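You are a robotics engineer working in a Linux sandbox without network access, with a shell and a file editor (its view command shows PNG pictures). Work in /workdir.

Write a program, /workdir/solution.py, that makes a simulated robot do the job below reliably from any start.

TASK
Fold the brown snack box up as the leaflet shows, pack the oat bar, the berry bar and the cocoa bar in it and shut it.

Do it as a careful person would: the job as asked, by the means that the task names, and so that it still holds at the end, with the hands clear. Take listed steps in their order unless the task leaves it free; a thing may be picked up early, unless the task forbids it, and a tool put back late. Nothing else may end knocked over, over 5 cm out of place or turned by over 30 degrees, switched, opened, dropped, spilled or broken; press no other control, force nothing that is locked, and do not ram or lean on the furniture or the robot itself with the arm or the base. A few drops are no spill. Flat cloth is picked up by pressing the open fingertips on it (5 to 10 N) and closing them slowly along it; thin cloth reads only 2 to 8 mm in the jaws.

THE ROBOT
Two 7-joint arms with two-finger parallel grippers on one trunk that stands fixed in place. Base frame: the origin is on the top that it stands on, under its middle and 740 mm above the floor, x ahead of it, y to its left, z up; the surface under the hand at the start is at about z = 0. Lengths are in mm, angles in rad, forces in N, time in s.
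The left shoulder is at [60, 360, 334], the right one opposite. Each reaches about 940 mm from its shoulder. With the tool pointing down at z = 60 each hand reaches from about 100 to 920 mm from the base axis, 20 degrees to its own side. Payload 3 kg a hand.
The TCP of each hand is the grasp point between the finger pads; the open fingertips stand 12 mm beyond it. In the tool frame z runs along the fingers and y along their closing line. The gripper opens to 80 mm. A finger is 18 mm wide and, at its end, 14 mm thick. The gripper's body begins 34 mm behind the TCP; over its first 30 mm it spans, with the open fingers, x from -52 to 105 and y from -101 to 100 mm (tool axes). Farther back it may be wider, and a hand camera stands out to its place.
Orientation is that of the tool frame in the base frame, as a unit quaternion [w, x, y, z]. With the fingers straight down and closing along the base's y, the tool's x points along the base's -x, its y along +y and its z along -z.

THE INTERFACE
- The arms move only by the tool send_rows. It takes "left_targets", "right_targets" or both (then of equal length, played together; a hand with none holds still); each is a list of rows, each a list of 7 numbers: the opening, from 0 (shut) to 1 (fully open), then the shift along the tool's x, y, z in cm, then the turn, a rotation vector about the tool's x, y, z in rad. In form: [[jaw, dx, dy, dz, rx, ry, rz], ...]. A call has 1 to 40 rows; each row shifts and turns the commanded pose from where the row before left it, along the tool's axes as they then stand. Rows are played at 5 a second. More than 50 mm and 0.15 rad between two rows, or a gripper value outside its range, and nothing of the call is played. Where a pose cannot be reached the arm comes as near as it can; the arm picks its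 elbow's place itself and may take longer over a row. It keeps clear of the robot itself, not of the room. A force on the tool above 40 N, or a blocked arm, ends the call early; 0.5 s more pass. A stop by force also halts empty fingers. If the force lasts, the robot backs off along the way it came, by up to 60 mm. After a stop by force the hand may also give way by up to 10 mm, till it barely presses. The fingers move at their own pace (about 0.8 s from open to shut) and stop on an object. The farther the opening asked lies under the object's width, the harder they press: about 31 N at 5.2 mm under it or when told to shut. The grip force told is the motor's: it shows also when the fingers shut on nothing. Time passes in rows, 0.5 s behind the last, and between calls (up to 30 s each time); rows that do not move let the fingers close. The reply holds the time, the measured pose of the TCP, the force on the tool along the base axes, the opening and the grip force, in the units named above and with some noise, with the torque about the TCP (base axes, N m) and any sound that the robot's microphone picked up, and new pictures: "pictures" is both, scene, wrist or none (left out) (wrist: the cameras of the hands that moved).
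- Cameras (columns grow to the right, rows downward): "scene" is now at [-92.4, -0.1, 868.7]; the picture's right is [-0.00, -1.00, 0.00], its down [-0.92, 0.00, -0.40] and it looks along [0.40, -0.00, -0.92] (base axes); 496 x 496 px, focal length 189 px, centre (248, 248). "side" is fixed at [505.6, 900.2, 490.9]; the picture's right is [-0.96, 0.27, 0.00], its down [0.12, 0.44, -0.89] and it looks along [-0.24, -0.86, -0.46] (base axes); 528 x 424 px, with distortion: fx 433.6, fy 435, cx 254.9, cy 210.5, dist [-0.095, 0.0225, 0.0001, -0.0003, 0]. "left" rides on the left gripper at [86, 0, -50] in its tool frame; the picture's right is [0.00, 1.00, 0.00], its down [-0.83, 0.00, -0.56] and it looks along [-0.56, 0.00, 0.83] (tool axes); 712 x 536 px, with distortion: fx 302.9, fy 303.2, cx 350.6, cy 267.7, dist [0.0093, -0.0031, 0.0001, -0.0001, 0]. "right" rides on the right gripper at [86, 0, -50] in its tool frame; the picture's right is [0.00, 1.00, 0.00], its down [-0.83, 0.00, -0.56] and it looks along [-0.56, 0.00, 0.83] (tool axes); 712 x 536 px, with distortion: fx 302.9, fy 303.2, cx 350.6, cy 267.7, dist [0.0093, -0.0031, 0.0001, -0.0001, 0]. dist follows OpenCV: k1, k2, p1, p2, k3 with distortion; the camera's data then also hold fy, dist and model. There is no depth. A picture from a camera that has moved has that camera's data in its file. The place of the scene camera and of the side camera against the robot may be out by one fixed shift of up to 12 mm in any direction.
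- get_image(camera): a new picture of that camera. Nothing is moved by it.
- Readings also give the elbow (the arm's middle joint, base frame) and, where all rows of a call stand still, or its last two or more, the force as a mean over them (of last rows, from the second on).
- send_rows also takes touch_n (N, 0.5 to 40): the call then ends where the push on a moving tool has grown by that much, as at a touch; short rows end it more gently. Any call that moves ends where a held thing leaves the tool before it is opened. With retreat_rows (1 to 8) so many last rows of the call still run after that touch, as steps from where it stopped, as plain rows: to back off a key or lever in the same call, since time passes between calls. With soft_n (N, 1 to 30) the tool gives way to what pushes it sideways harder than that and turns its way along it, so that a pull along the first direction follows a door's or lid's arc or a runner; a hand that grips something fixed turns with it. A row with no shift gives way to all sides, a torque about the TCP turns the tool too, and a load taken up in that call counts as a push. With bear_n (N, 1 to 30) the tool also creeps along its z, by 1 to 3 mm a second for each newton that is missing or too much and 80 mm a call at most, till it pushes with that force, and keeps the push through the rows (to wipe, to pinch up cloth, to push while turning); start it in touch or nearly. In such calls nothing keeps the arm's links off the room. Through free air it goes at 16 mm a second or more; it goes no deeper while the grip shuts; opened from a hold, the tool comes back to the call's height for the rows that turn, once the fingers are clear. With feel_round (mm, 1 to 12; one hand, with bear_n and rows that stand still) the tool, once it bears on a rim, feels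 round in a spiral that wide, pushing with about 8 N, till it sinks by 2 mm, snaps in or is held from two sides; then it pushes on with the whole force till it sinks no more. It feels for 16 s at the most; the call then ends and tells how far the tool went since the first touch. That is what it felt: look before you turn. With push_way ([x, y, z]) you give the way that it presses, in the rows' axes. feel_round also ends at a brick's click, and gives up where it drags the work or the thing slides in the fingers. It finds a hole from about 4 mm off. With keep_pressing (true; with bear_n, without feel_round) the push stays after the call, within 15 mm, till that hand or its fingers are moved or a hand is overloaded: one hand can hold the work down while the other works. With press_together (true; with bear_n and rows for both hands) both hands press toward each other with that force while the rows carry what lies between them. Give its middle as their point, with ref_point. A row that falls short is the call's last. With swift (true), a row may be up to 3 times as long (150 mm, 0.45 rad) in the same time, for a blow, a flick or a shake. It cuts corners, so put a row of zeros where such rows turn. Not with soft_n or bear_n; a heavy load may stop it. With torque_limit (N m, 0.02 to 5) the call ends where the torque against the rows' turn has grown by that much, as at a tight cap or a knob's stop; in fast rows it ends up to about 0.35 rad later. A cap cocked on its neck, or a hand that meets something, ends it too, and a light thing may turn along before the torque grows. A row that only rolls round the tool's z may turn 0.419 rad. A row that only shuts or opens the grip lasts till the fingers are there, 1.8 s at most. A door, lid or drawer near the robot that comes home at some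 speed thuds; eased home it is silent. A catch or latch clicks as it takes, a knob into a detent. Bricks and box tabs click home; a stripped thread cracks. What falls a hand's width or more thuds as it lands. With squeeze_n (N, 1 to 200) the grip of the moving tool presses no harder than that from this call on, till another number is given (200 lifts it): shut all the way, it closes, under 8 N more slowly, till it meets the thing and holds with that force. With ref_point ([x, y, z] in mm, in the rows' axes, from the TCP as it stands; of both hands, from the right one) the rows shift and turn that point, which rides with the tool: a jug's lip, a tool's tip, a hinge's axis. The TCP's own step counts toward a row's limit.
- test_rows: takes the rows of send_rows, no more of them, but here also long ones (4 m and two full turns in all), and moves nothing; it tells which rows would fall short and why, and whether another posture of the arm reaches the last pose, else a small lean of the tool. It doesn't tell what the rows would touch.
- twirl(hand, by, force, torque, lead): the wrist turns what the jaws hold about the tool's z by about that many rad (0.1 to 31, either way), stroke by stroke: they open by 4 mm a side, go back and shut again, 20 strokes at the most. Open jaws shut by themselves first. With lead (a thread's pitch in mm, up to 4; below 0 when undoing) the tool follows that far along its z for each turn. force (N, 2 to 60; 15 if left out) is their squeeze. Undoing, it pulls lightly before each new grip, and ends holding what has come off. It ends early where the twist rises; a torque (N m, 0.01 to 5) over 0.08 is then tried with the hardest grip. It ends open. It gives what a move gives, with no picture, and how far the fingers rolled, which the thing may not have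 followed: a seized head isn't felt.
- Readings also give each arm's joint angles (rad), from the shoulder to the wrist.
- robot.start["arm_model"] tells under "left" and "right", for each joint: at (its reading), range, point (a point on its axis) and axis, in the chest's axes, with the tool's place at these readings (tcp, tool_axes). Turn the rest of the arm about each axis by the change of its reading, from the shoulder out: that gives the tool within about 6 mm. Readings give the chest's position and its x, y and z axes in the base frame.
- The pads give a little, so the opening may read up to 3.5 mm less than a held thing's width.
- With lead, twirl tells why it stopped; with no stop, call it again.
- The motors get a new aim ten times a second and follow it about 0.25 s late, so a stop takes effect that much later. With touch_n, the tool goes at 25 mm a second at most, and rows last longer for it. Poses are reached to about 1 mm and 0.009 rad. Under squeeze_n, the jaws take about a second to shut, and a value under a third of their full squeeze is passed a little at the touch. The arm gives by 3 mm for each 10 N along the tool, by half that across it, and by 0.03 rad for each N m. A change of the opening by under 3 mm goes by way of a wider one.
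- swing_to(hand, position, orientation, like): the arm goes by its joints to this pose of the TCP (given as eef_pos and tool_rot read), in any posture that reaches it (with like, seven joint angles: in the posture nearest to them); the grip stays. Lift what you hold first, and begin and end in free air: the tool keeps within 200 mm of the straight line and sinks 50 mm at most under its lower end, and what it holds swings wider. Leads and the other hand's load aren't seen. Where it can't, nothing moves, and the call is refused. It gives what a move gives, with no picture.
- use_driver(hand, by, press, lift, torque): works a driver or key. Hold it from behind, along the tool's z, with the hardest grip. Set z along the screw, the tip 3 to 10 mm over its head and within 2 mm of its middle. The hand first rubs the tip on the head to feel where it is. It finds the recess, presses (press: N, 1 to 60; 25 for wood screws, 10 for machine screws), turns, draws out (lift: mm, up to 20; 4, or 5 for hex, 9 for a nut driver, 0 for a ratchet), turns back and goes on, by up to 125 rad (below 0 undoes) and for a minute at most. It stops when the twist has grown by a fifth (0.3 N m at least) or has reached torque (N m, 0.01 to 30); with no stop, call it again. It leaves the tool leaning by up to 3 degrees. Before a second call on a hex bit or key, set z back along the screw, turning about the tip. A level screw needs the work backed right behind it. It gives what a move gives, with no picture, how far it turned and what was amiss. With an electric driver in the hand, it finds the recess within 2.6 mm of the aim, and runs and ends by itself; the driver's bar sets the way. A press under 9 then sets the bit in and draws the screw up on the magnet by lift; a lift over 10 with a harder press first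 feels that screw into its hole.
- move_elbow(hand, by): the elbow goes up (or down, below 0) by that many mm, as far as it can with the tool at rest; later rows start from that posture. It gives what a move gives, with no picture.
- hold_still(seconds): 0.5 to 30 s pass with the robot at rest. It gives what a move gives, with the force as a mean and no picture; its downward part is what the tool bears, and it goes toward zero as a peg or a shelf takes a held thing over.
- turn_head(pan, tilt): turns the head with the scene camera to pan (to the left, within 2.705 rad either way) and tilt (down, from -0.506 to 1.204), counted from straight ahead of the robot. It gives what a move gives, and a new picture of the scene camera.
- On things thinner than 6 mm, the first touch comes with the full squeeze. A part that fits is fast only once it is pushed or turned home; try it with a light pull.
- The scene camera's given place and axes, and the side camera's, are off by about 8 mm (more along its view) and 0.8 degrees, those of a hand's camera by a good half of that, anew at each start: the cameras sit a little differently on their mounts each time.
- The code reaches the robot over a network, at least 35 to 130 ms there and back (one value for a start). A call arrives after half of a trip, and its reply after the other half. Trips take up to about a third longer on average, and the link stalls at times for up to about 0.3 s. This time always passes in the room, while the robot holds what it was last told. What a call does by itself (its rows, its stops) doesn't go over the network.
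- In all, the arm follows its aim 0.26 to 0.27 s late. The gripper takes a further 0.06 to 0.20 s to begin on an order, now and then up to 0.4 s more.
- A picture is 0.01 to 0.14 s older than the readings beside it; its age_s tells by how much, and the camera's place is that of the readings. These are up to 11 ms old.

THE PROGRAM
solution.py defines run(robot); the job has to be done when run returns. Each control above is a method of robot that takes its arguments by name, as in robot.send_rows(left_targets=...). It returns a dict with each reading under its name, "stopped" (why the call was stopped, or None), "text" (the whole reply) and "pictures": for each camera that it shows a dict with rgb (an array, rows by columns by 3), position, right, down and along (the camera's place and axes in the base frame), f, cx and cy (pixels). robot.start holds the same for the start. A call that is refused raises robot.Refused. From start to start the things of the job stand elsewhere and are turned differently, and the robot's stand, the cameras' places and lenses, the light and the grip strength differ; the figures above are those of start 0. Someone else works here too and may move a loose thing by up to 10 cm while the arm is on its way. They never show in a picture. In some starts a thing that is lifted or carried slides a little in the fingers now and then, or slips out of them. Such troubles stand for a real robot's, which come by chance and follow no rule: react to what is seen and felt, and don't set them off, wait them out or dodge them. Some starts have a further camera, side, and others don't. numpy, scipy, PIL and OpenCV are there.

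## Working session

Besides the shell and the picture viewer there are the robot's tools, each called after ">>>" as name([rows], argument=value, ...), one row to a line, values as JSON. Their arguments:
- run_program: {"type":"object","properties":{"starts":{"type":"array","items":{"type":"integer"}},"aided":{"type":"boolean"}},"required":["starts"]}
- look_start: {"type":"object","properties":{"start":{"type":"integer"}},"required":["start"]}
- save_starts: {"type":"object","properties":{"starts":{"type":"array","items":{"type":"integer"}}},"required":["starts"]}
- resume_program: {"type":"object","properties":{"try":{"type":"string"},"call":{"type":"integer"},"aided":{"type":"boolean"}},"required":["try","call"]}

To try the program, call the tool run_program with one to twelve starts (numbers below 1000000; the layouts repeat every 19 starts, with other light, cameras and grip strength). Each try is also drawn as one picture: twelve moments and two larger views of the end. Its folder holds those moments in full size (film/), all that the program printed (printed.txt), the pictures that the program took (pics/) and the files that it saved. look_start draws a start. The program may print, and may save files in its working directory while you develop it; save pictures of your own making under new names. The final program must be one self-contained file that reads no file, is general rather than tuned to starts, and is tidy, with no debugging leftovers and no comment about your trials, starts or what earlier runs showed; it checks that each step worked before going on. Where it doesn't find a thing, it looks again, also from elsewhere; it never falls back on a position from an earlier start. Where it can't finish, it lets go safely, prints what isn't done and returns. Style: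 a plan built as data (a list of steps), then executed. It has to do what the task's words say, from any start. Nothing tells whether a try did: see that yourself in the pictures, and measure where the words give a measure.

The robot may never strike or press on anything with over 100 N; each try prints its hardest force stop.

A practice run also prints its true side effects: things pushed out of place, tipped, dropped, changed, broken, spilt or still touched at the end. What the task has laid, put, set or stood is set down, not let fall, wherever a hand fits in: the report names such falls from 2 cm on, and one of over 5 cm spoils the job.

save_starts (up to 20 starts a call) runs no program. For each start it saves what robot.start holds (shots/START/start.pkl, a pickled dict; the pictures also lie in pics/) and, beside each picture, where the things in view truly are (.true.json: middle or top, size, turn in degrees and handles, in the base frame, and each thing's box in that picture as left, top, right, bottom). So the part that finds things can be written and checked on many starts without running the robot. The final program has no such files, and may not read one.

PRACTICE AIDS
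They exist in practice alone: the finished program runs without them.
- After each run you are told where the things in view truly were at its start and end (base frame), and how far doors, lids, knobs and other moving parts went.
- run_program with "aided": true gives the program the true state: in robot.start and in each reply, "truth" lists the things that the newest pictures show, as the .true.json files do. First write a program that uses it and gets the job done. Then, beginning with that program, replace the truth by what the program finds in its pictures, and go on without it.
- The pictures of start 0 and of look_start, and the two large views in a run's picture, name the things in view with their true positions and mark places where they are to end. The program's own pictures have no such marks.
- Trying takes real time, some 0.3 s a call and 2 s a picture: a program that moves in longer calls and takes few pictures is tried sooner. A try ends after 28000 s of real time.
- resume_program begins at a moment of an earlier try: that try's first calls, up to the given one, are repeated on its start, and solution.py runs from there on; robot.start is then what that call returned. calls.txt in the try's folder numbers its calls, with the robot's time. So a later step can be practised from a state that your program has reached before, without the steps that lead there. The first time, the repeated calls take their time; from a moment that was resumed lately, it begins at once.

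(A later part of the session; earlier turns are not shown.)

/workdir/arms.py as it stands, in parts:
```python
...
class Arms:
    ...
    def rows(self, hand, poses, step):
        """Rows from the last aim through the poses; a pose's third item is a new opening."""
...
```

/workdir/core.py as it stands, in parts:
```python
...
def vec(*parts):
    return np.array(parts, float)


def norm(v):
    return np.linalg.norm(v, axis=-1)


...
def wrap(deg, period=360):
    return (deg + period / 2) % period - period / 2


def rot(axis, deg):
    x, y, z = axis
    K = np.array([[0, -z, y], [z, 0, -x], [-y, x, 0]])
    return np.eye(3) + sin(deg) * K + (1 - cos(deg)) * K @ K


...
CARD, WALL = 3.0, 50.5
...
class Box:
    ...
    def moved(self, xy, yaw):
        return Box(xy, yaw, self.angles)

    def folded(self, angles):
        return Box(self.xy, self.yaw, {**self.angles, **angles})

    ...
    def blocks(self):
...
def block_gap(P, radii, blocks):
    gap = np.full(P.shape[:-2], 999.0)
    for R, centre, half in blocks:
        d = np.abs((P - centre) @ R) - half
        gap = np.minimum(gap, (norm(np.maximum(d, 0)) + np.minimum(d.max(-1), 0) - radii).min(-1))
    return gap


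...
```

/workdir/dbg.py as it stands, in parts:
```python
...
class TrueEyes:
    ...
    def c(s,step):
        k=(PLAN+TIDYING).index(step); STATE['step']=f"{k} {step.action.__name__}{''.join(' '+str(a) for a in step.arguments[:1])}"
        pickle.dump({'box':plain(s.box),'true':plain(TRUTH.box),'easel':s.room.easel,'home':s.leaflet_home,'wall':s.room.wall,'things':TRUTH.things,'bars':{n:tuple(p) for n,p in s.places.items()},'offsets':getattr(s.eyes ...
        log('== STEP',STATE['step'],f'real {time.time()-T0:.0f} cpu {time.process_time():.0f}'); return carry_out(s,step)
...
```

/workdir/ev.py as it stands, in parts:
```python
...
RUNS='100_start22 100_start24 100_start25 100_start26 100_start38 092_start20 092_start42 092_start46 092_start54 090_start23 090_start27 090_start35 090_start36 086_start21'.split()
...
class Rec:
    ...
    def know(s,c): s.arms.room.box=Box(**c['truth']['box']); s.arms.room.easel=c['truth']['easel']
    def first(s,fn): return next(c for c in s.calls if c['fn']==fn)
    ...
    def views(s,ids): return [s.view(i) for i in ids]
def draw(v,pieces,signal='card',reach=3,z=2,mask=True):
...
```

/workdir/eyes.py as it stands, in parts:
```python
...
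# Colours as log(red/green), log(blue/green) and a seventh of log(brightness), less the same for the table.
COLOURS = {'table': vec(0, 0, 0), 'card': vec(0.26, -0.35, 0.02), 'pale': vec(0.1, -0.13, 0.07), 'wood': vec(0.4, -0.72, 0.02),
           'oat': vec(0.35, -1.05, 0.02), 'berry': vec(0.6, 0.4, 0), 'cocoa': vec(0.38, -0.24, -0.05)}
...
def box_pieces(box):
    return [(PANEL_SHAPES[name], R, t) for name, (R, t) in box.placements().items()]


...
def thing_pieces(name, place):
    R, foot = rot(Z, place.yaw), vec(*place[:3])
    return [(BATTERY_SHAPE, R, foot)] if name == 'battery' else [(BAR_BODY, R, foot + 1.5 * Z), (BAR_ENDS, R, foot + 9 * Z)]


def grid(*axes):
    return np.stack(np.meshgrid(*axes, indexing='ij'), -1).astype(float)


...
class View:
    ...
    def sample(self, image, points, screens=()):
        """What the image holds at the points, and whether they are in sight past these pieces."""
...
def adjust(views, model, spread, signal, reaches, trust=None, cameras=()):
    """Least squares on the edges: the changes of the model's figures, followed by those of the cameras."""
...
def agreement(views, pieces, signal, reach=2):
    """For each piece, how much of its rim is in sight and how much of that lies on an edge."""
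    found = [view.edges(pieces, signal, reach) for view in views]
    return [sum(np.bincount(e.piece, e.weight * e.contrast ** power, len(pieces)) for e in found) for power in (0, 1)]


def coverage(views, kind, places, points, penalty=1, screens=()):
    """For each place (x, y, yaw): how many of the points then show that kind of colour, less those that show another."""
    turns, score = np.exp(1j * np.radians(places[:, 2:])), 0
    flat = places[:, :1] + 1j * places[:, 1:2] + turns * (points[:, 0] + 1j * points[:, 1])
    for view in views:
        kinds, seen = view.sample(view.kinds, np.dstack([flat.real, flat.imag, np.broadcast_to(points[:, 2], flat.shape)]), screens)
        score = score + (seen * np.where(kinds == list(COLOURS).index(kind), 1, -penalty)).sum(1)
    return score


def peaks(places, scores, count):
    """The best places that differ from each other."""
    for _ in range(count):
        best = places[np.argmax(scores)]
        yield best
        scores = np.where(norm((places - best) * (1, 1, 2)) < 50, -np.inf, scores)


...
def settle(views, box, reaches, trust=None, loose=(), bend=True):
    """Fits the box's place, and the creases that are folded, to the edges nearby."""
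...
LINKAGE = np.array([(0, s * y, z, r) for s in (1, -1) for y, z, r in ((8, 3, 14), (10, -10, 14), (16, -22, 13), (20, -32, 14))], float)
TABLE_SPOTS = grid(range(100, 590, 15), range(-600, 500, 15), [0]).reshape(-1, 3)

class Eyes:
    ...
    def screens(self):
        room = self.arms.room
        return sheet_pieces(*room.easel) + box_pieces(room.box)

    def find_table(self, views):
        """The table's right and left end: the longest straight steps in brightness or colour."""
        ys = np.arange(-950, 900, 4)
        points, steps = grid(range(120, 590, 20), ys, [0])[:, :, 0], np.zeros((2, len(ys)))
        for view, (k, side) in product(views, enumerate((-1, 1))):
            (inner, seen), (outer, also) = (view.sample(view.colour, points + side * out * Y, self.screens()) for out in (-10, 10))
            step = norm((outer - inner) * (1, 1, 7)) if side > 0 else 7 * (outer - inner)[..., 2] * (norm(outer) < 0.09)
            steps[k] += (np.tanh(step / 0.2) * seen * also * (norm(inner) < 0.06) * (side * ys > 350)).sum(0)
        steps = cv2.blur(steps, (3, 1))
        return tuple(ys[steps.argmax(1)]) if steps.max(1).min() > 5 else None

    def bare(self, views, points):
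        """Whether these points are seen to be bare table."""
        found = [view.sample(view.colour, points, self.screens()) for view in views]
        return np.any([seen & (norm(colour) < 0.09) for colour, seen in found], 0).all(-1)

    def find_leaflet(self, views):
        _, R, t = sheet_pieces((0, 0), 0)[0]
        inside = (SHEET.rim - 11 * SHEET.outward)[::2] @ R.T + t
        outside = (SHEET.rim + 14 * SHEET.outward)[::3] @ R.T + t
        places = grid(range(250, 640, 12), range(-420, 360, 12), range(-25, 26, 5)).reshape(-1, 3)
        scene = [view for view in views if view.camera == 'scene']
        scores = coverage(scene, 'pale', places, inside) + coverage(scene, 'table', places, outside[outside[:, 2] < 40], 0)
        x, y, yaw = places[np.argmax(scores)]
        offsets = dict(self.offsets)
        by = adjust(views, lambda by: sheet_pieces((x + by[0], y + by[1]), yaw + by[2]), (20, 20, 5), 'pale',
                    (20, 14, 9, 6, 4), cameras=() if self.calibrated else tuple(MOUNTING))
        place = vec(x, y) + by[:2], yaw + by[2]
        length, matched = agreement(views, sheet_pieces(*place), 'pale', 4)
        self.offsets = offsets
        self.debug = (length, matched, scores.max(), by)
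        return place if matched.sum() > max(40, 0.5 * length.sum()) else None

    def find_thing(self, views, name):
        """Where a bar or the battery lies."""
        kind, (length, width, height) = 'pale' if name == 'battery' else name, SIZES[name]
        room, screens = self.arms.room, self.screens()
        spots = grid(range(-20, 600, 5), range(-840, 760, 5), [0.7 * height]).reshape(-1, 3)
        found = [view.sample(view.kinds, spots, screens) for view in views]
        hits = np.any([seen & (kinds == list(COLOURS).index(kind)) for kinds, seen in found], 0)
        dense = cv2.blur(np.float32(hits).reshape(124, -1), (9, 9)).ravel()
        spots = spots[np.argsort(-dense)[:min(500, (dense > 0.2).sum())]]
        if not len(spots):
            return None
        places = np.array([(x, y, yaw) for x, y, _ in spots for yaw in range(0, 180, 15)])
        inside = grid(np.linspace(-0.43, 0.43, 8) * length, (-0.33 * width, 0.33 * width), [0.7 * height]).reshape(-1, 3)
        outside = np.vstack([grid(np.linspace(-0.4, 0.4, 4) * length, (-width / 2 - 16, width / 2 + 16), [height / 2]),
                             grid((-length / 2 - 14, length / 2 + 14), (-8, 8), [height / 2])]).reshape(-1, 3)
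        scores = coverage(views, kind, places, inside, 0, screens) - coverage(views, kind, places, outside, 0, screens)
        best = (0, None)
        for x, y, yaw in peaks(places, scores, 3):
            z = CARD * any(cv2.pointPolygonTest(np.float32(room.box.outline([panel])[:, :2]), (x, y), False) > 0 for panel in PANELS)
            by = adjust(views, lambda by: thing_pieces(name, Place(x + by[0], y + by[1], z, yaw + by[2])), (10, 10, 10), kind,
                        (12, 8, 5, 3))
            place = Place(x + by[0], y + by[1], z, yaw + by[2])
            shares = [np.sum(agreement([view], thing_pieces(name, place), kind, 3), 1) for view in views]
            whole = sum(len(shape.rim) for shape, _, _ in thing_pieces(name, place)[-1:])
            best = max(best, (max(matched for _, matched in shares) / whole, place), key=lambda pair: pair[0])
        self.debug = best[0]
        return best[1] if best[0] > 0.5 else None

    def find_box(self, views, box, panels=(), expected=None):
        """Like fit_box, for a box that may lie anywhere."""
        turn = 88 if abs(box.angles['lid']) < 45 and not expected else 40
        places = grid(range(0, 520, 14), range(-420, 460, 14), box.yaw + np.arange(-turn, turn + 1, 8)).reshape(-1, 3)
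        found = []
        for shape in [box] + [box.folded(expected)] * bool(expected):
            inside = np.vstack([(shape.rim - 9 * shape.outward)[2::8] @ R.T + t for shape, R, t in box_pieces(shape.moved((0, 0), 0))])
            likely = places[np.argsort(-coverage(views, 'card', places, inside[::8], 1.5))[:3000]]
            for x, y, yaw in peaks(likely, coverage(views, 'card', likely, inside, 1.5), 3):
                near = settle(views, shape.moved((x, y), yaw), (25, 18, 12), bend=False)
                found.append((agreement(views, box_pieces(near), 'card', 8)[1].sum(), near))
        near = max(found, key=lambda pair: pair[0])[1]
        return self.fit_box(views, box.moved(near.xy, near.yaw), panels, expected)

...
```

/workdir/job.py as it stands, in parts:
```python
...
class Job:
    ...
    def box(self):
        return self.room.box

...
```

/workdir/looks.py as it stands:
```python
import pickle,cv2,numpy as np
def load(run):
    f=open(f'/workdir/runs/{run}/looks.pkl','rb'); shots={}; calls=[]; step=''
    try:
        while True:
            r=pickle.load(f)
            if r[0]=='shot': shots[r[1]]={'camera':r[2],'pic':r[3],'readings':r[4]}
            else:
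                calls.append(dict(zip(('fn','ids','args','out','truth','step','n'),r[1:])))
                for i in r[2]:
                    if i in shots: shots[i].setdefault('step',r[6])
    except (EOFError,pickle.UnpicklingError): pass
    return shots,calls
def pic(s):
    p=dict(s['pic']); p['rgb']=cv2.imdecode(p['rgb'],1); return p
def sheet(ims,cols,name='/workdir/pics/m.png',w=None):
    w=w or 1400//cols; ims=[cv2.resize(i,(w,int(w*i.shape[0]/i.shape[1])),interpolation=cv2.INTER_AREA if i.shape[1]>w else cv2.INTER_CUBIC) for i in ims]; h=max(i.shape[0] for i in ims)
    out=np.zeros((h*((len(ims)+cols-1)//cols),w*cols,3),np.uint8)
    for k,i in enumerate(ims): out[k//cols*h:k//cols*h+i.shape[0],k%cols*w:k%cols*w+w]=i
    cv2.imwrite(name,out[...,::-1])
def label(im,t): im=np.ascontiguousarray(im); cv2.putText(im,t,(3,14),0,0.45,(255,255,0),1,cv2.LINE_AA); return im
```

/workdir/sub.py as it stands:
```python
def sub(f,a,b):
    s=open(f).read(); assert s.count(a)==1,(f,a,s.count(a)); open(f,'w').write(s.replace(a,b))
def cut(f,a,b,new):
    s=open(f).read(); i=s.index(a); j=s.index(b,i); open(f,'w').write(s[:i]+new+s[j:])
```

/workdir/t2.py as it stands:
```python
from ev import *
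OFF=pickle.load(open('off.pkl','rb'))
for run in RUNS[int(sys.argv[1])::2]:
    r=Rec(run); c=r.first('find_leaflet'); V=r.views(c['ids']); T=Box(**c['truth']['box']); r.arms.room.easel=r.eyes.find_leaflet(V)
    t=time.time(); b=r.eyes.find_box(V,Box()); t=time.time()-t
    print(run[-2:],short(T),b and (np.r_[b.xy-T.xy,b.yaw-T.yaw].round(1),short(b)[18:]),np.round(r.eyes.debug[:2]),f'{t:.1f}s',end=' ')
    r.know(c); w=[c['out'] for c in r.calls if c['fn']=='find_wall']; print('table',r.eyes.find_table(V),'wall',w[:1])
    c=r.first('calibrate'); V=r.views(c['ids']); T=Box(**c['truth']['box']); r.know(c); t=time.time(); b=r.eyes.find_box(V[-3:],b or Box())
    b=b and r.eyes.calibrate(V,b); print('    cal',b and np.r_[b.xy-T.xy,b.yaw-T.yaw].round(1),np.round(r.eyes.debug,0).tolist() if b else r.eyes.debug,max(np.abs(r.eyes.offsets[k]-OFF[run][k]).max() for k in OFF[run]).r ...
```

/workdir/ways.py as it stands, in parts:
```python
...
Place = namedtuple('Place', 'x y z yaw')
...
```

```bash
cd /workdir && export OMP_NUM_THREADS=1 && python3 - <<'E'
from sub import *
f='eyes.py'
sub(f,"for shape in [box] + [box.folded(expected)] * bool(expected):","for guess in [box, box.folded(expected)] if expected else [box]:")
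sub(f,"box_pieces(shape.moved((0, 0), 0))","box_pieces(guess.moved((0, 0), 0))")
sub(f,"settle(views, shape.moved((x, y), yaw)","settle(views, guess.moved((x, y), yaw)")
E
python3 t2.py 0 > o0 2>&1 & python3 t2.py 1 > o1 2>&1; wait; cat o0 o1
```

```text
22 (163.0,128.0,-13.0)  (array([-3.1, -4.9,  0.6]), ') ') [119. 119.] 2.0s table (np.int64(-598), np.int64(654)) wall [np.float64(-592.0)]
    cal [ 0.6 -0.   0.3] [[652.0, 644.0], [596.0, 593.0], [223.0, 220.0]] 0.2 3.1s
25 (120.0,-200.9,4.2)  (array([ 4. ,  0.4, -0.2]), ' ') [114. 112.] 1.8s table (np.int64(-806), np.int64(422)) wall [np.float64(-842.0)]
    cal [-0.4  0.3  0.1] [[633.0, 629.0], [284.0, 282.0], [137.0, 131.0]] 0.2 2.6s
38 (191.2,-191.8,-11.4)  (array([-5.8,  3.1,  0.8]), '6) ') [162. 145.] 1.9s table (np.int64(-686), np.int64(566)) wall [np.float64(-692.0)]
    cal [-0.4  0.  -0. ] [[691.0, 681.0], [270.0, 267.0], [156.0, 151.0]] 0.0 2.6s
42 (196.0,-119.0,-37.0)  (array([-6.8, -1.4,  0. ]), '0) ') [140. 139.] 1.8s table (np.int64(-674), np.int64(558)) wall [np.float64(-705.0)]
    cal [ 0.3 -0.4 -0.4] [[756.0, 743.0], [187.0, 187.0], [189.0, 187.0]] 0.3 2.6s
54 (43.0,179.0,-20.0)  (array([ 1.5,  5.8, -1.2]), ' ') [49. 49.] 1.8s table (np.int64(-522), np.int64(714)) wall [np.float64(-555.0)]
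    cal [-0.9 -0.4 -0.6] [[452.0, 446.0], [480.0, 477.0], [161.0, 159.0]] 0.1 2.7s
27 (180.0,-29.0,3.0)  (array([-1.1,  2.5,  0.5]), '') [159. 157.] 1.9s table (np.int64(-654), np.int64(566)) wall [np.float64(-705.0)]
    cal [0.6 0.9 0.4] [[738.0, 732.0], [697.0, 696.0], [216.0, 212.0]] 0.2 3.0s
36 (125.8,-176.1,24.0)  (array([ 0.7,  1.2, -0.4]), ') ') [117. 100.] 1.8s table (np.int64(-782), np.int64(454)) wall [np.float64(-805.0)]
    cal [ 0.1 -1.   0.2] [[618.0, 576.0], [516.0, 469.0], [171.0, 160.0]] 0.3 2.7s
24 (106.2,-195.1,5.5)  (array([-5.5, -1. ,  0.2]), ' ') [99. 99.] 1.8s table (np.int64(-774), np.int64(450)) wall [np.float64(-792.0)]
    cal [-0.9 -0.3 -0. ] [[599.0, 591.0], [263.0, 263.0], [126.0, 123.0]] 0.1 2.5s
26 (89.0,-167.0,-3.0)  (array([ 3.2, -2.5, -0.2]), ' ') [79. 74.] 1.7s table (np.int64(-770), np.int64(466)) wall [np.float64(-792.0)]
    cal [ 0.1  0.5 -0.3] [[543.0, 536.0], [208.0, 208.0], [136.0, 126.0]] 0.1 2.5s
20 (40.0,192.0,1.0)  (array([-5.7,  5.4,  0.2]), '') [43. 43.] 1.7s table (np.int64(-546), np.int64(710)) wall [np.float64(-555.0)]
    cal [-0.2 -0.6  0.3] [[292.0, 290.0], [523.0, 518.0], [192.0, 185.0]] 0.1 2.6s
46 (180.0,-28.0,3.0)  (array([-3.8, -6.4,  0.6]), '') [157. 124.] 2.0s table (np.int64(-678), np.int64(558)) wall [np.float64(-705.0)]
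    cal [ 0.7 -0.1  0.4] [[704.0, 694.0], [669.0, 668.0], [202.0, 200.0]] 0.1 3.2s
23 (197.0,-119.0,-37.0)  (array([ 2.3, -0.7,  0.5]), '5) ') [145. 142.] 1.9s table (np.int64(-654), np.int64(582)) wall [np.float64(-705.0)]
    cal [-1.2  0.  -0.2] [[756.0, 748.0], [193.0, 192.0], [201.0, 197.0]] 0.4 2.7s
35 (43.0,179.0,-20.0)  (array([ 0.5, -5.4,  0.3]), ' ') [47. 47.] 2.0s table (np.int64(-530), np.int64(714)) wall [np.float64(-555.0)]
    cal [-0.5  1.9 -0.5] [[430.0, 425.0], [514.0, 512.0], [179.0, 172.0]] 0.2 2.7s
21 (191.0,-167.5,-18.9)  (array([ 5.3, -2.5,  0.2]), '6) ') [163. 135.] 1.9s table (np.int64(-758), np.int64(454)) wall [np.float64(-805.0)]
    cal [-0.6 -0.5 -0.1] [[702.0, 694.0], [249.0, 244.0], [173.0, 167.0]] 0.3 2.7s
```

```bash
cd /workdir && export OMP_NUM_THREADS=1 && cat > t.py <<'E'
from ev import *
OFF=pickle.load(open('off.pkl','rb'))
for run in RUNS:
    r=Rec(run); r.eyes.offsets=OFF[run]; c=r.first('calibrate'); V=r.views(c['ids'][-3:]); r.know(c); w=[c['out'] for c in r.calls if c['fn']=='find_wall'][0]
    print(run[-2:],np.array(r.eyes.find_table(V))-w)
    if run in RUNS[:4]:
      for v in (V[0],V[2]):
        P=grid(range(200,590,20),w+np.arange(-50,101,6),[0])[:,:,0]; C,seen=v.sample(v.colour,P,r.eyes.screens())
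        if seen.all(1).any(): print('   ',v.camera,(np.median(C[seen.all(1)],0)[:,2]*700).round().astype(int))
E
python3 t.py
```

```text
22 [  26. 1254.]
    scene [ 28  28  28  28  26  23  19  16  12  10  10   9   6   3 -10  -9  -7  -7  -7  -9  -9 -10 -11 -11 -10  -9]
    right [ 23  22  22  22  22  21  15   6   3   1  -5  -9 -13 -16 -24 -23 -23 -22 -21 -20 -20 -19 -19 -18 -18 -17]
24 [  30. 1250.]
    scene [ 39  39  38  37  35  31  29  24  24  22  18  14  13   4 -11 -13 -12 -12 -11 -11 -12 -11 -12 -12 -13 -13]
    right [ 19  18  18  18  17  15  11   8   6   5   2   1  -3  -7 -22 -22 -22 -21 -22 -21 -22 -22 -22 -23 -23 -23]
25 [  32. 1252.]
    right [38 38 37 36 36 35 32 29 25 22 21 19 16 13  4 -7 -7 -7 -7 -8 -8 -7 -8 -7 -7 -8]
26 [  30. 1246.]
    right [ 21  20  20  20  18  17  12   8   3   0  -2  -4  -7  -8 -19 -19 -19 -19 -18 -18 -18 -18 -19 -19 -18 -19]
38 [  -2. 1254.]
20 [   5. 1269.]
42 [  39. 1263.]
46 [  39. 1263.]
54 [   1. 1265.]
23 [  39. 1263.]
27 [  39. 1271.]
35 [  33. 1269.]
36 [  15. 1263.]
21 [  39. 1259.]
```

```bash
cd /workdir && export OMP_NUM_THREADS=1 && python3 - <<'E'
from sub import *
f='eyes.py'
sub(f,'''        steps = cv2.blur(steps, (3, 1))
        return tuple(ys[steps.argmax(1)]) if steps.max(1).min() > 5 else None
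''','''        right, left = (ys[step >= 0.7 * step.max()] for step in steps)
        return (right.max(), left.min()) if steps.max(1).min() > 4 else None
''')
sub(f,"for out in (-10, 10))","for out in (-6, 6))")
sub(f,"the longest straight steps in brightness or colour","the nearest long straight steps in brightness or colour")
E
cat > t.py <<'E'
from ev import *
OFF=pickle.load(open('off.pkl','rb'))
for run in RUNS:
    r=Rec(run); c=r.first('find_leaflet'); V=r.views(c['ids']); r.know(c); w=[c['out'] for c in r.calls if c['fn']=='find_wall'][0]; a=r.eyes.find_table(V)
    r.eyes.offsets=OFF[run]; c=r.first('calibrate'); V=r.views(c['ids'][-3:]); r.know(c); b=r.eyes.find_table(V)
    print(run[-2:],a and a-w,b and b-w)
E
python3 t.py
cat > t3.py <<'E'
from ev import *
OFF=pickle.load(open('off.pkl','rb'))
def test(run,only=None):
    r=Rec(run); r.eyes.offsets=OFF[run]; done=set(); rows=[]; ims=[]
    for c in r.calls:
        if c['fn'] not in('find_bar','calibrate') or not c['ids']: continue
        name=c['args'][0] if c['fn']=='find_bar' else 'battery'
        if (name,*c['ids']) in done or (only and c['ids'][0] not in only) or name not in c['truth']['bars']: continue
        done.add((name,*c['ids'])); V=r.views(c['ids']); r.know(c); t=time.time(); r.eyes.debug=0; f=r.eyes.find_thing(V,name); t=time.time()-t; T,tilt=c['truth']['bars'][name]
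        tag=f"{run[-2:]} {c['step'][:12]:12s} {name:7s} {c['ids'][0]:3d} {''.join(v.camera[0] for v in V):3s}"
        if only: ims+=[draw(v,thing_pieces(name,f or Place(*T)),name if name!='battery' else 'pale',z=1,mask=False) for v in V]
        if f is None: print(tag,'NONE',round(r.eyes.debug,2),np.round(T),'aided',c['out'] is not None); continue
        d=(vec(*f[:3])-T[:3])@rot(Z,T[3]); dy=wrap(f.yaw-T[3],180); rows.append((*d,dy,r.eyes.debug,t))
        if only or norm(d)>3 or abs(dy)>3 or r.eyes.debug<.6: print(tag,d.round(1),round(dy,1),round(r.eyes.debug,2),tilt or '')
    print('  ',run,len(rows),np.median(np.abs(rows),0)); return ims
if __name__=='__main__':
    for run in RUNS[int(sys.argv[1])::2]: test(run)
E
python3 t3.py 0 > o0 2>&1 & python3 t3.py 1 > o1 2>&1; wait; cat o0 o1
```

```text
22 [  -2. 1246.] [  30. 1250.]
24 [  34. 1242.] [  34. 1246.]
25 [  44. 1252.] [  36. 1248.]
26 [  30. 1246.] [  34. 1246.]
38 [  14. 1250.] [   2. 1250.]
20 [  13. 1261.] [  13. 1261.]
42 [  47. 1267.] [  43. 1259.]
46 [  31. 1095.] [  47. 1259.]
54 [  41. 1261.] [  37. 1257.]
23 [  55. 1263.] [  47. 1259.]
27 [  63. 1263.] [  47. 1263.]
35 [  29. 1261.] [  41. 1261.]
36 [  35. 1259.] [  23. 1259.]
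21 [  59. 1259.] [  43. 1259.]
22 3 clear_bar  cocoa    28 slr [3.3 2.3 0. ] -0.1 1.05 
22 3 clear_bar  oat      32 slr [ 6.3 -2.   0. ] -11.3 1.16 
22 4 clear_bar  cocoa    32 slr [2.3 2.5 0. ] -0.1 1.05 
22 18 pack oat  oat     118 slr [ 5.2 -3.3  0. ] -11.7 1.16 
22 19 pack berr berry   129 slr [ 3.  -0.3  0. ] 0.5 1.58 
22 20 pack coco cocoa   134 slr [4.4 2.7 0. ] -0.4 1.05 
22 20 pack coco cocoa   138 r   [3.1 0.2 0. ] 0.3 1.69 
   100_start22 18 [1.26 0.32 0.   0.27 1.37 1.07]
25 3 clear_bar  oat      22 slr [-2.5  0.2  0. ] 4.7 0.96 
25 4 clear_bar  berry    26 slr [ 4.5 -7.5  0. ] 21.6 1.15 
25 5 clear_bar  oat      26 slr [-2.7  0.2  0. ] 5.0 0.96 
25 18 pack oat  oat     119 slr [-2.7  0.5  0. ] 5.0 0.96 
25 19 pack berr berry   124 slr [ 4.2 -7.7  0. ] 21.6 1.14 
   100_start25 24 [0.51 0.88 0.   0.49 1.36 1.49]
38 3 clear_bar  oat      18 slr [ 3.6 -0.4  0. ] 0.1 1.57 
38 18 pack oat  oat     107 slr [ 3.8 -0.2  0. ] 0.1 1.57 
   100_start38 16 [0.7  0.33 0.   0.11 1.41 1.26]
42 4 clear_bar  berry    23 l   [3.  1.3 0. ] -0.1 1.61 
   092_start42 11 [0.77 1.54 0.   0.12 1.37 1.59]
54 3 clear_bar  oat      34 r   [-3. -0.  0.] -0.4 1.05 
54 3 clear_bar  oat      35 slr [-1.6  0.7  0. ] 12.2 1.22 
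54 3 clear_bar  berry    35 slr [ 2.7 -1.4  0. ] -6.7 1.32 
54 3 clear_bar  oat      39 slr [-2.5 -0.   0. ] 4.8 1.03 
54 4 clear_bar  cocoa    39 slr [-3.6  1.1  0. ] -0.3 1.34 
54 18 pack oat  oat     132 slr [-2.6 -0.2  0. ] 4.9 1.03 
54 19 pack berr berry   137 slr [ 2.6 -1.7  0. ] -7.0 1.32 
   092_start54 26 [1.53 1.01 0.   0.43 1.33 1.52]
27 3 clear_bar  oat      21 slr [6.8 0.9 0. ] 0.1 1.28 
   090_start27 3 [1.63 0.91 0.   0.11 1.4  1.28]
   090_start36 9 [1.24 0.16 0.   0.2  1.47 1.46]
24 3 clear_bar  oat      22 slr [ 3.9 -0.4  0. ] -6.7 1.04 
   100_start24 24 [0.35 0.88 0.   0.32 1.4  1.6 ]
26 3 clear_bar  oat      14 slr [-0.1 -0.9  0. ] 3.5 1.61 
26 3 clear_bar  oat      17 r   [50.9  0.6  0. ] -0.1 0.59 
26 3 clear_bar  oat      18 slr [ 0.9 -1.3  0. ] -3.7 1.06 
26 5 clear_bar  oat      22 slr [ 1.  -1.3  0. ] -3.2 1.06 
26 18 pack oat  oat     112 slr [-0.2 -1.4  0. ] -4.2 1.06 
   100_start26 20 [1.   1.25 0.   0.52 1.07 1.43]
20 5 clear_bar  cocoa    26 slr [-3.3 -1.9  0. ] -0.2 0.95 
   092_start20 5 [1.42 0.69 0.   0.19 1.42 1.61]
46 3 clear_bar  oat      21 slr [4.9 2.3 0. ] 2.4 1.31 
   092_start46 3 [1.44 0.56 0.   0.35 1.39 1.51]
23 4 clear_bar  berry    20 slr [ 3.1 -0.2  0. ] 0.1 1.34 
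23 5 clear_bar  oat      20 slr [-2.3  2.2  0. ] -6.4 1.39 
   090_start23 7 [1.57 0.26 0.   0.3  1.37 1.61]
   090_start35 12 [0.22 0.55 0.   0.29 1.3  1.68]
21 3 clear_bar  oat      18 slr [ 1.1 -2.   0. ] 11.7 1.27 
   086_start21 9 [0.3  1.56 0.   0.36 1.45 1.46]
```

```bash
cd /workdir && export OMP_NUM_THREADS=1 && python3 - <<'E'
from sub import *
f='eyes.py'
cut(f,'''        """The table's right and left end''','''    def bare(''','''        """The table's right end: its two ends are long straight steps in brightness or colour."""
        ys = np.arange(-950, -400, 4)
        steps = np.zeros(len(ys))
        for view, (side, end) in product(views, ((-1, 0), (1, TABLE_WIDTH))):
            points = grid(range(120, 590, 20), ys + end, [0])[:, :, 0]
            (inner, seen), (outer, also) = (view.sample(view.colour, points + side * out * Y, self.screens()) for out in (-6, 6))
            step = norm((outer - inner) * (1, 1, 7)) if side > 0 else 7 * (outer - inner)[..., 2] * (norm(outer) < 0.09)
            steps += (np.tanh(step / 0.2) * seen * also * (norm(inner) < 0.06)).sum(0)
        return ys[steps.argmax()] if steps.max() > 10 else None

''')
sub(f,"TABLE_SPOTS =","TABLE_WIDTH = 1220\nTABLE_SPOTS =")
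E
python3 t.py | tr '\n' ';'
cat > t.py <<'E'
from t3 import *
ims=test('100_start25',[26])[3:6]+test('100_start22',[32])[:3]+test('100_start26',[17])+test('086_start21',[18])[:2]
sheet(ims,3,w=560)
E
python3 t.py
```

```text
22 30.0 30.0;24 26.0 30.0;25 36.0 32.0;26 30.0 30.0;38 10.0 30.0;20 45.0 41.0;42 47.0 43.0;46 31.0 43.0;54 41.0 37.0;23 51.0 43.0;27 47.0 43.0;35 25.0 41.0;36 39.0 39.0;21 39.0 39.0;25 4 clear_bar  berry    26 slr [ 4.5 -7.5  0. ] 21.6 1.15 
25 5 clear_bar  oat      26 slr [-2.7  0.2  0. ] 5.0 0.96 
25 5 clear_bar  cocoa    26 slr [0.5 0.7 0. ] -0.0 1.34 
   100_start25 3 [2.7  0.71 0.   4.97 1.15 1.44]
22 3 clear_bar  oat      32 slr [ 6.3 -2.   0. ] -11.3 1.16 
22 4 clear_bar  berry    32 slr [ 0.7 -0.3  0. ] 0.1 1.36 
22 4 clear_bar  cocoa    32 slr [2.3 2.5 0. ] -0.1 1.05 
   100_start22 3 [2.29 1.96 0.   0.1  1.16 1.69]
26 3 clear_bar  oat      17 r   [50.9  0.6  0. ] -0.1 0.59 
   100_start26 1 [50.85  0.58  0.    0.13  0.59  0.4 ]
21 3 clear_bar  oat      18 slr [ 1.1 -2.   0. ] 11.7 1.27 
21 4 clear_bar  berry    18 slr [1.3 1.7 0. ] -0.3 1.21 
21 4 clear_bar  cocoa    18 slr [ 0.1 -1.5  0. ] -0.4 1.45 
   086_start21 3 [1.1  1.66 0.   0.36 1.27 1.71]
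```

View /workdir/pics/m.png

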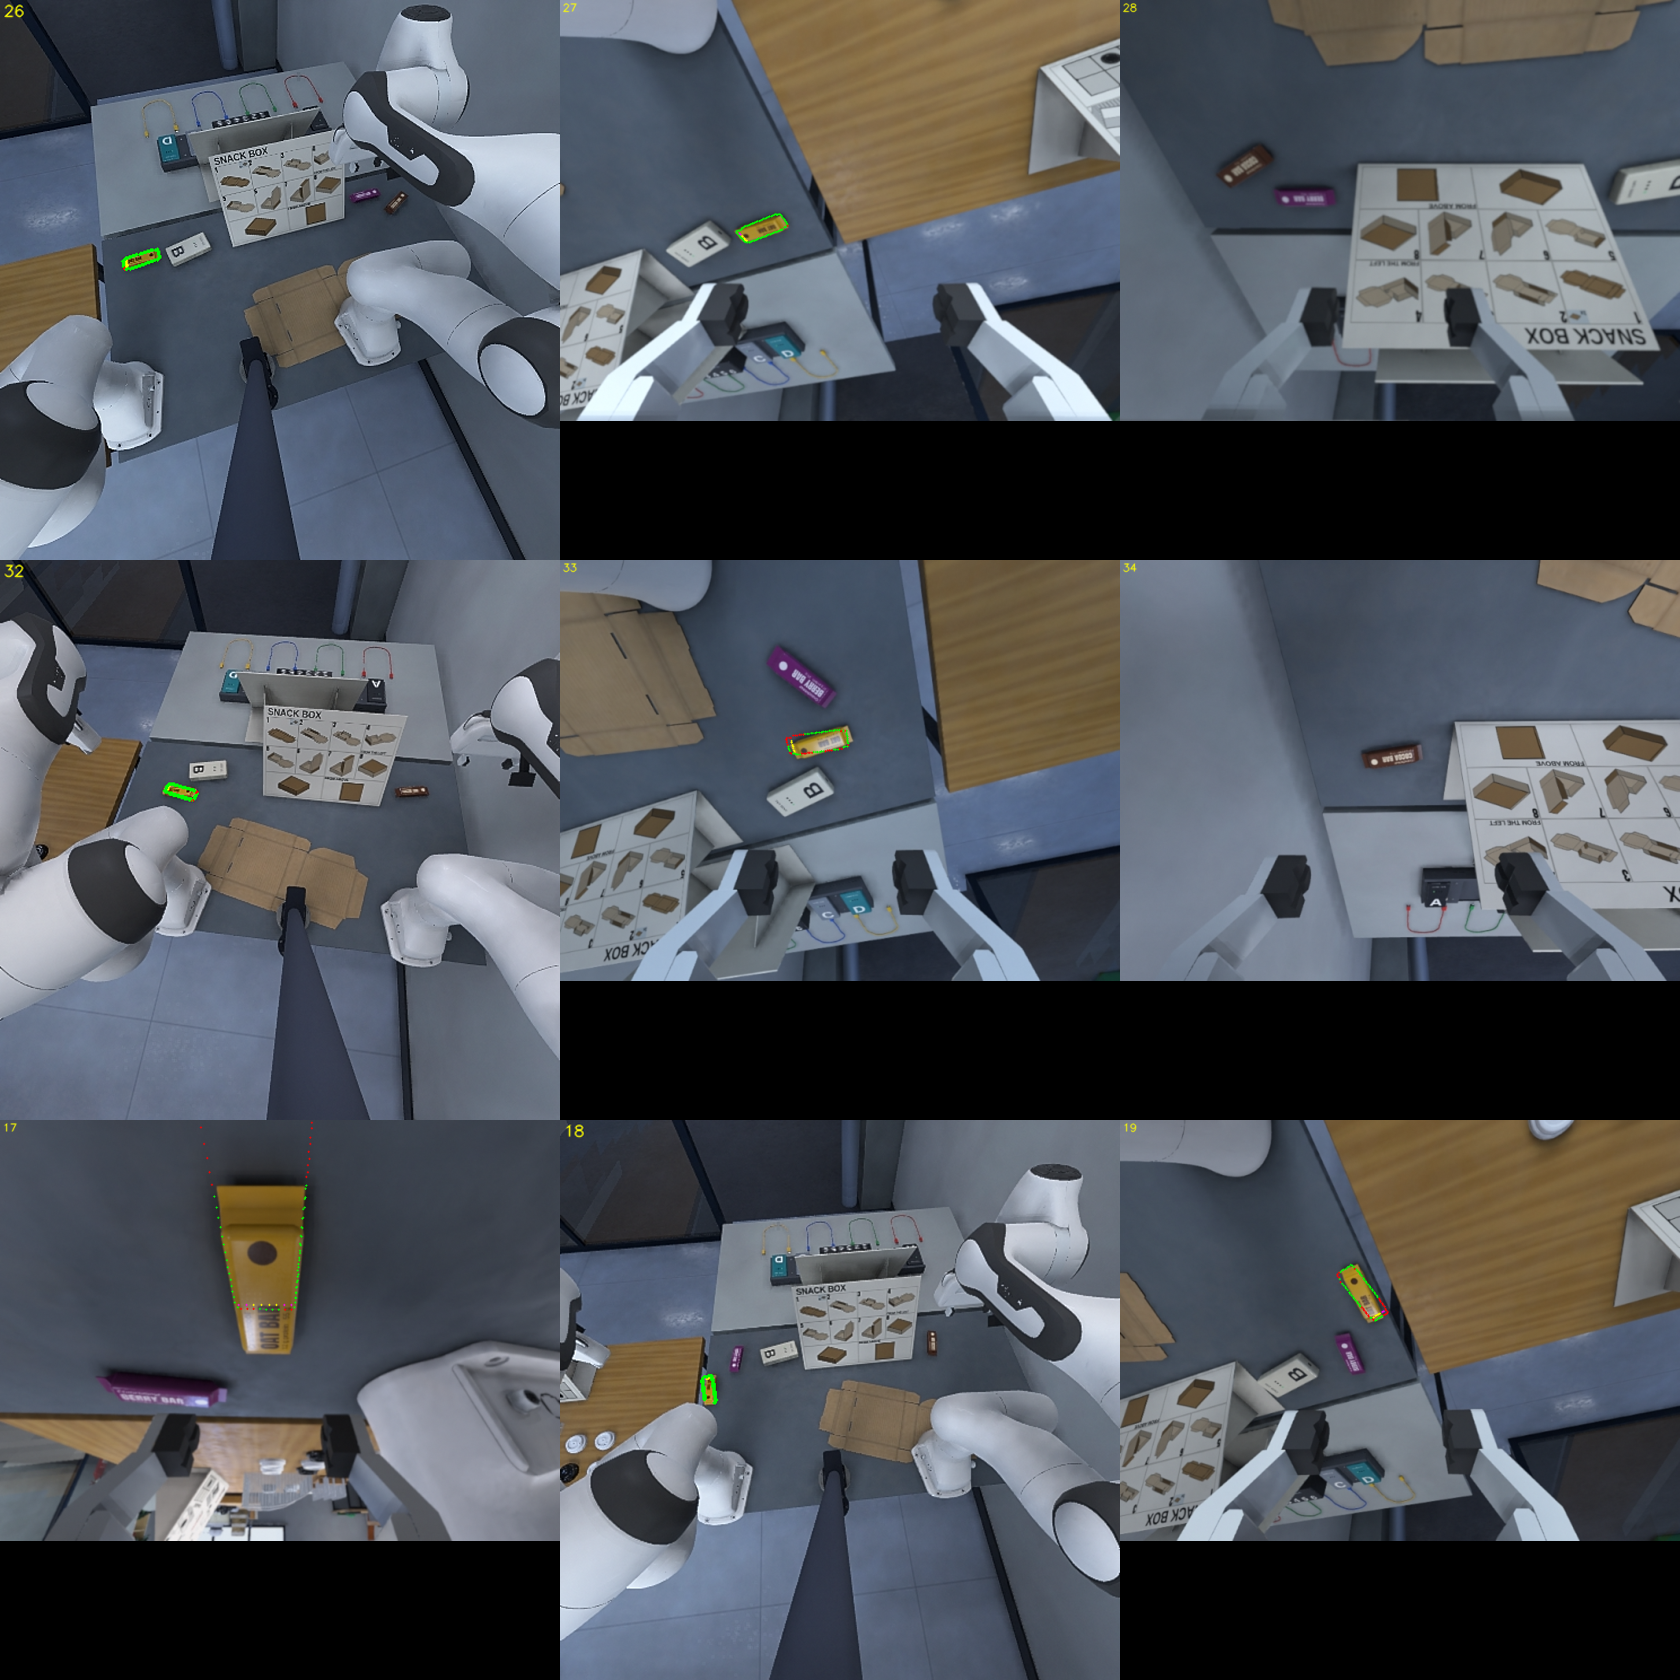

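```bash
cd /workdir && export OMP_NUM_THREADS=1 && python3 - <<'E'
from sub import *
f='eyes.py'
cut(f,"COLOURS = {","Edges =",'''COLOURS = {'table': vec(0, 0, 0), 'card': vec(0.26, -0.35, 0.02), 'wood': vec(0.4, -0.72, 0.02),
           'pale': vec(0.1, -0.13, 0.07), 'glare': vec(0.02, -0.02, 0.13),
           'oat': vec(0.35, -1.05, 0.02), 'berry': vec(0.6, 0.4, 0), 'cocoa': vec(0.38, -0.24, -0.05)}
GROUNDS = {'card': ['table'], 'pale': ['table'], 'oat': ['table'], 'berry': ['table', 'card', 'cocoa'],
           'cocoa': ['table', 'card', 'berry']}
''')
cut(f,"def coverage(","def peaks(",'''def coverage(views, places, points, worth, screens=()):
    """For each place (x, y, yaw) of a thing, what the kinds of colour at these points of it are worth."""
    worth, score = np.float32([worth.get(kind, 0) for kind in COLOURS]), 0
    flat = places[:, :1] + 1j * places[:, 1:2] + np.exp(1j * np.radians(places[:, 2:])) * (points[:, 0] + 1j * points[:, 1])
    for view in views:
        kinds, seen = view.sample(view.kinds, np.dstack([flat.real, flat.imag, np.broadcast_to(points[:, 2], flat.shape)]), screens)
        score = score + (seen * worth[kinds]).sum(1)
    return score


''')
sub(f,"scores = coverage(scene, 'pale', places, inside) + coverage(scene, 'table', places, outside[outside[:, 2] < 40], 0)",
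"""scores = (coverage(scene, places, inside, {'pale': 1, 'table': -1, 'card': -0.5})
                  + coverage(scene, places, outside[outside[:, 2] < 40], {'table': 1}))""")
sub(f,"""            likely = places[np.argsort(-coverage(views, 'card', places, inside[::8], 1.5))[:3000]]
            for x, y, yaw in peaks(likely, coverage(views, 'card', likely, inside, 1.5), 3):""",
"""            likely = places[np.argsort(-coverage(views, places, inside[::8], worth))[:3000]]
            for x, y, yaw in peaks(likely, coverage(views, likely, inside, worth), 3):""")
sub(f,"""        found = []
        for guess""","""        found, worth = [], {'card': 1, 'table': -1.5, 'pale': -1.5, 'glare': -1, 'wood': -1}
        for guess""")
cut(f,"        spots = grid(range(-20, 600, 5)","    def find_box(",'''        spots = grid(range(-20, 600, 8), range(-840, 760, 8), [0]).reshape(-1, 3)
        dense = coverage(views, spots, grid((-12, 0, 12), (-12, 0, 12), [0.7 * height]).reshape(-1, 3), {kind: 1}, screens)
        places = np.array([(x, y, yaw) for x, y, _ in spots[np.argsort(-dense)[:300]] for yaw in range(0, 180, 12)])
        inside = grid(np.linspace(-0.45, 0.45, 9) * length, (-0.35 * width, 0.35 * width), [0.6 * height]).reshape(-1, 3)
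        outside = np.vstack([grid(np.linspace(-0.4, 0.4, 4) * length, (-width / 2 - 16, width / 2 + 16), [height / 2]),
                             grid((-length / 2 - 14, length / 2 + 14), (-8, 8), [height / 2])]).reshape(-1, 3)
        scores = (coverage(views, places, inside, {kind: 1, 'table': -1}, screens)
                  + coverage(views, places, outside, {kind: -1}, screens))
        found = []
        for x, y, yaw in peaks(places, scores, 3):
            z = CARD * (block_gap(vec(x, y, 0)[None], 0, room.box.blocks()) < 2)
            by = adjust(views, lambda by: thing_pieces(name, Place(x + by[0], y + by[1], z, yaw + by[2])), (15, 15, 15), kind,
                        (16, 12, 9, 6, 4, 3, 2))
            place = Place(x + by[0], y + by[1], z, yaw + by[2])
            pieces = thing_pieces(name, place)[-1:]
            shares = [agreement([view], pieces, kind, 2.5)[1].sum() / len(pieces[0][0].rim) for view in views]
            coloured = coverage(views, vec(place.x, place.y, place.yaw)[None], inside, {kind: 1}, screens)[0] / len(inside)
            self.debug.append((round(max(shares),2), round(coloured,2)))
            if max(shares) > 0.55 and coloured > 0.35:
                found.append((sum(shares) + coloured, place))
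        return max(found)[1] if found else None

''')
sub(f,"        room, screens = self.arms.room, self.screens()\n","        room, screens = self.arms.room, self.screens()\n        self.debug = []\n")
sub('t3.py',"'NONE',round(r.eyes.debug,2)","'NONE',np.array(r.eyes.debug).ravel()")
sub('t3.py',"rows.append((*d,dy,r.eyes.debug,t))","D=np.array(r.eyes.debug); rows.append((*d,dy,*D[0],t))")
sub('t3.py',"if only or norm(d)>3 or abs(dy)>3 or r.eyes.debug<.6: print(tag,d.round(1),round(dy,1),round(r.eyes.debug,2),tilt or '')","if only or norm(d)>4 or abs(dy)>3 or D[0,0]<.7 or D[0,1]<.5: print(tag,d.round(1),round(dy,1),D.ravel(),tilt or '')")
E
python3 t3.py 0 > o0 2>&1 & python3 t3.py 1 > o1 2>&1; wait; cat o0 o1
```

```text
22 3 clear_bar  oat      32 slr [6.5 1.4 0. ] 0.1 [0.9  1.22 0.88 1.39 0.88 1.39] 
22 4 clear_bar  cocoa    32 slr [4.9 2.5 0. ] -0.3 [0.91 1.72 0.65 0.94 0.38 0.  ] 
22 20 pack coco cocoa   134 slr [4.5 2.7 0. ] -0.5 [0.92 1.72 0.56 0.22 0.58 0.39] 
   100_start22 18 [1.02 0.33 0.   0.28 0.93 1.   2.04]
25 3 clear_bar  oat      17 r   [-1.2  0.8  0. ] 0.4 [0.6  0.89 0.32 0.67 0.4  0.78] 
   100_start25 24 [0.38 0.89 0.   0.38 0.93 1.75 2.44]
   100_start38 16 [0.47 0.51 0.   0.14 0.92 1.   2.17]
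   092_start42 11 [0.82 1.74 0.   0.18 0.96 1.67 2.45]
54 3 clear_bar  oat      34 r   [-2.9 -0.   0. ] -0.6 [0.79 0.44 0.32 0.28 0.33 0.22] 
   092_start54 26 [1.48 0.81 0.   0.51 0.89 1.42 2.39]
27 3 clear_bar  oat      21 slr [6.5 1.6 0. ] -1.5 [0.9  1.44 0.9  1.44 0.89 1.56] 
   090_start27 3 [1.57 0.8  0.   0.37 0.91 1.44 2.3 ]
   090_start36 9 [1.1  0.21 0.   0.18 0.94 1.61 2.52]
24 5 clear_bar  oat      26 slr [ 5.2 -0.6  0. ] -0.5 [0.92 1.67 0.92 1.67 0.91 1.78] 
   100_start24 24 [0.39 0.61 0.   0.3  0.92 1.78 2.38]
26 3 clear_bar  oat      18 slr [ 4.7 -0.8  0. ] -0.1 [0.92 1.56 0.91 1.61 0.92 1.44] 
26 5 clear_bar  oat      22 slr [ 5.  -0.8  0. ] -0.3 [0.92 1.56 0.91 1.61 0.92 1.44] 
26 18 pack oat  oat     112 slr [ 4.8 -0.6  0. ] -0.2 [0.92 1.5  0.91 1.61 0.91 1.56] 
26 18 pack oat  oat     115 l   [0.1 0.  0. ] -0.2 [0.83 0.44 0.41 0.5  0.83 0.44] 
   100_start26 20 [1.4  0.98 0.   0.28 0.94 1.53 2.48]
20 5 clear_bar  cocoa    26 slr [-4.3 -2.   0. ] -0.0 [0.89 1.61 0.77 1.06 0.14 0.06] 
   092_start20 5 [1.2  0.7  0.   0.09 0.89 1.56 2.7 ]
   092_start46 3 [0.81 0.45 0.   0.05 0.91 1.5  2.42]
   090_start23 7 [0.81 0.47 0.   0.31 0.94 1.56 2.52]
   090_start35 12 [0.32 0.57 0.   0.3  0.93 1.5  2.5 ]
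   086_start21 9 [0.46 1.5  0.   0.31 0.89 1.67 2.54]
```

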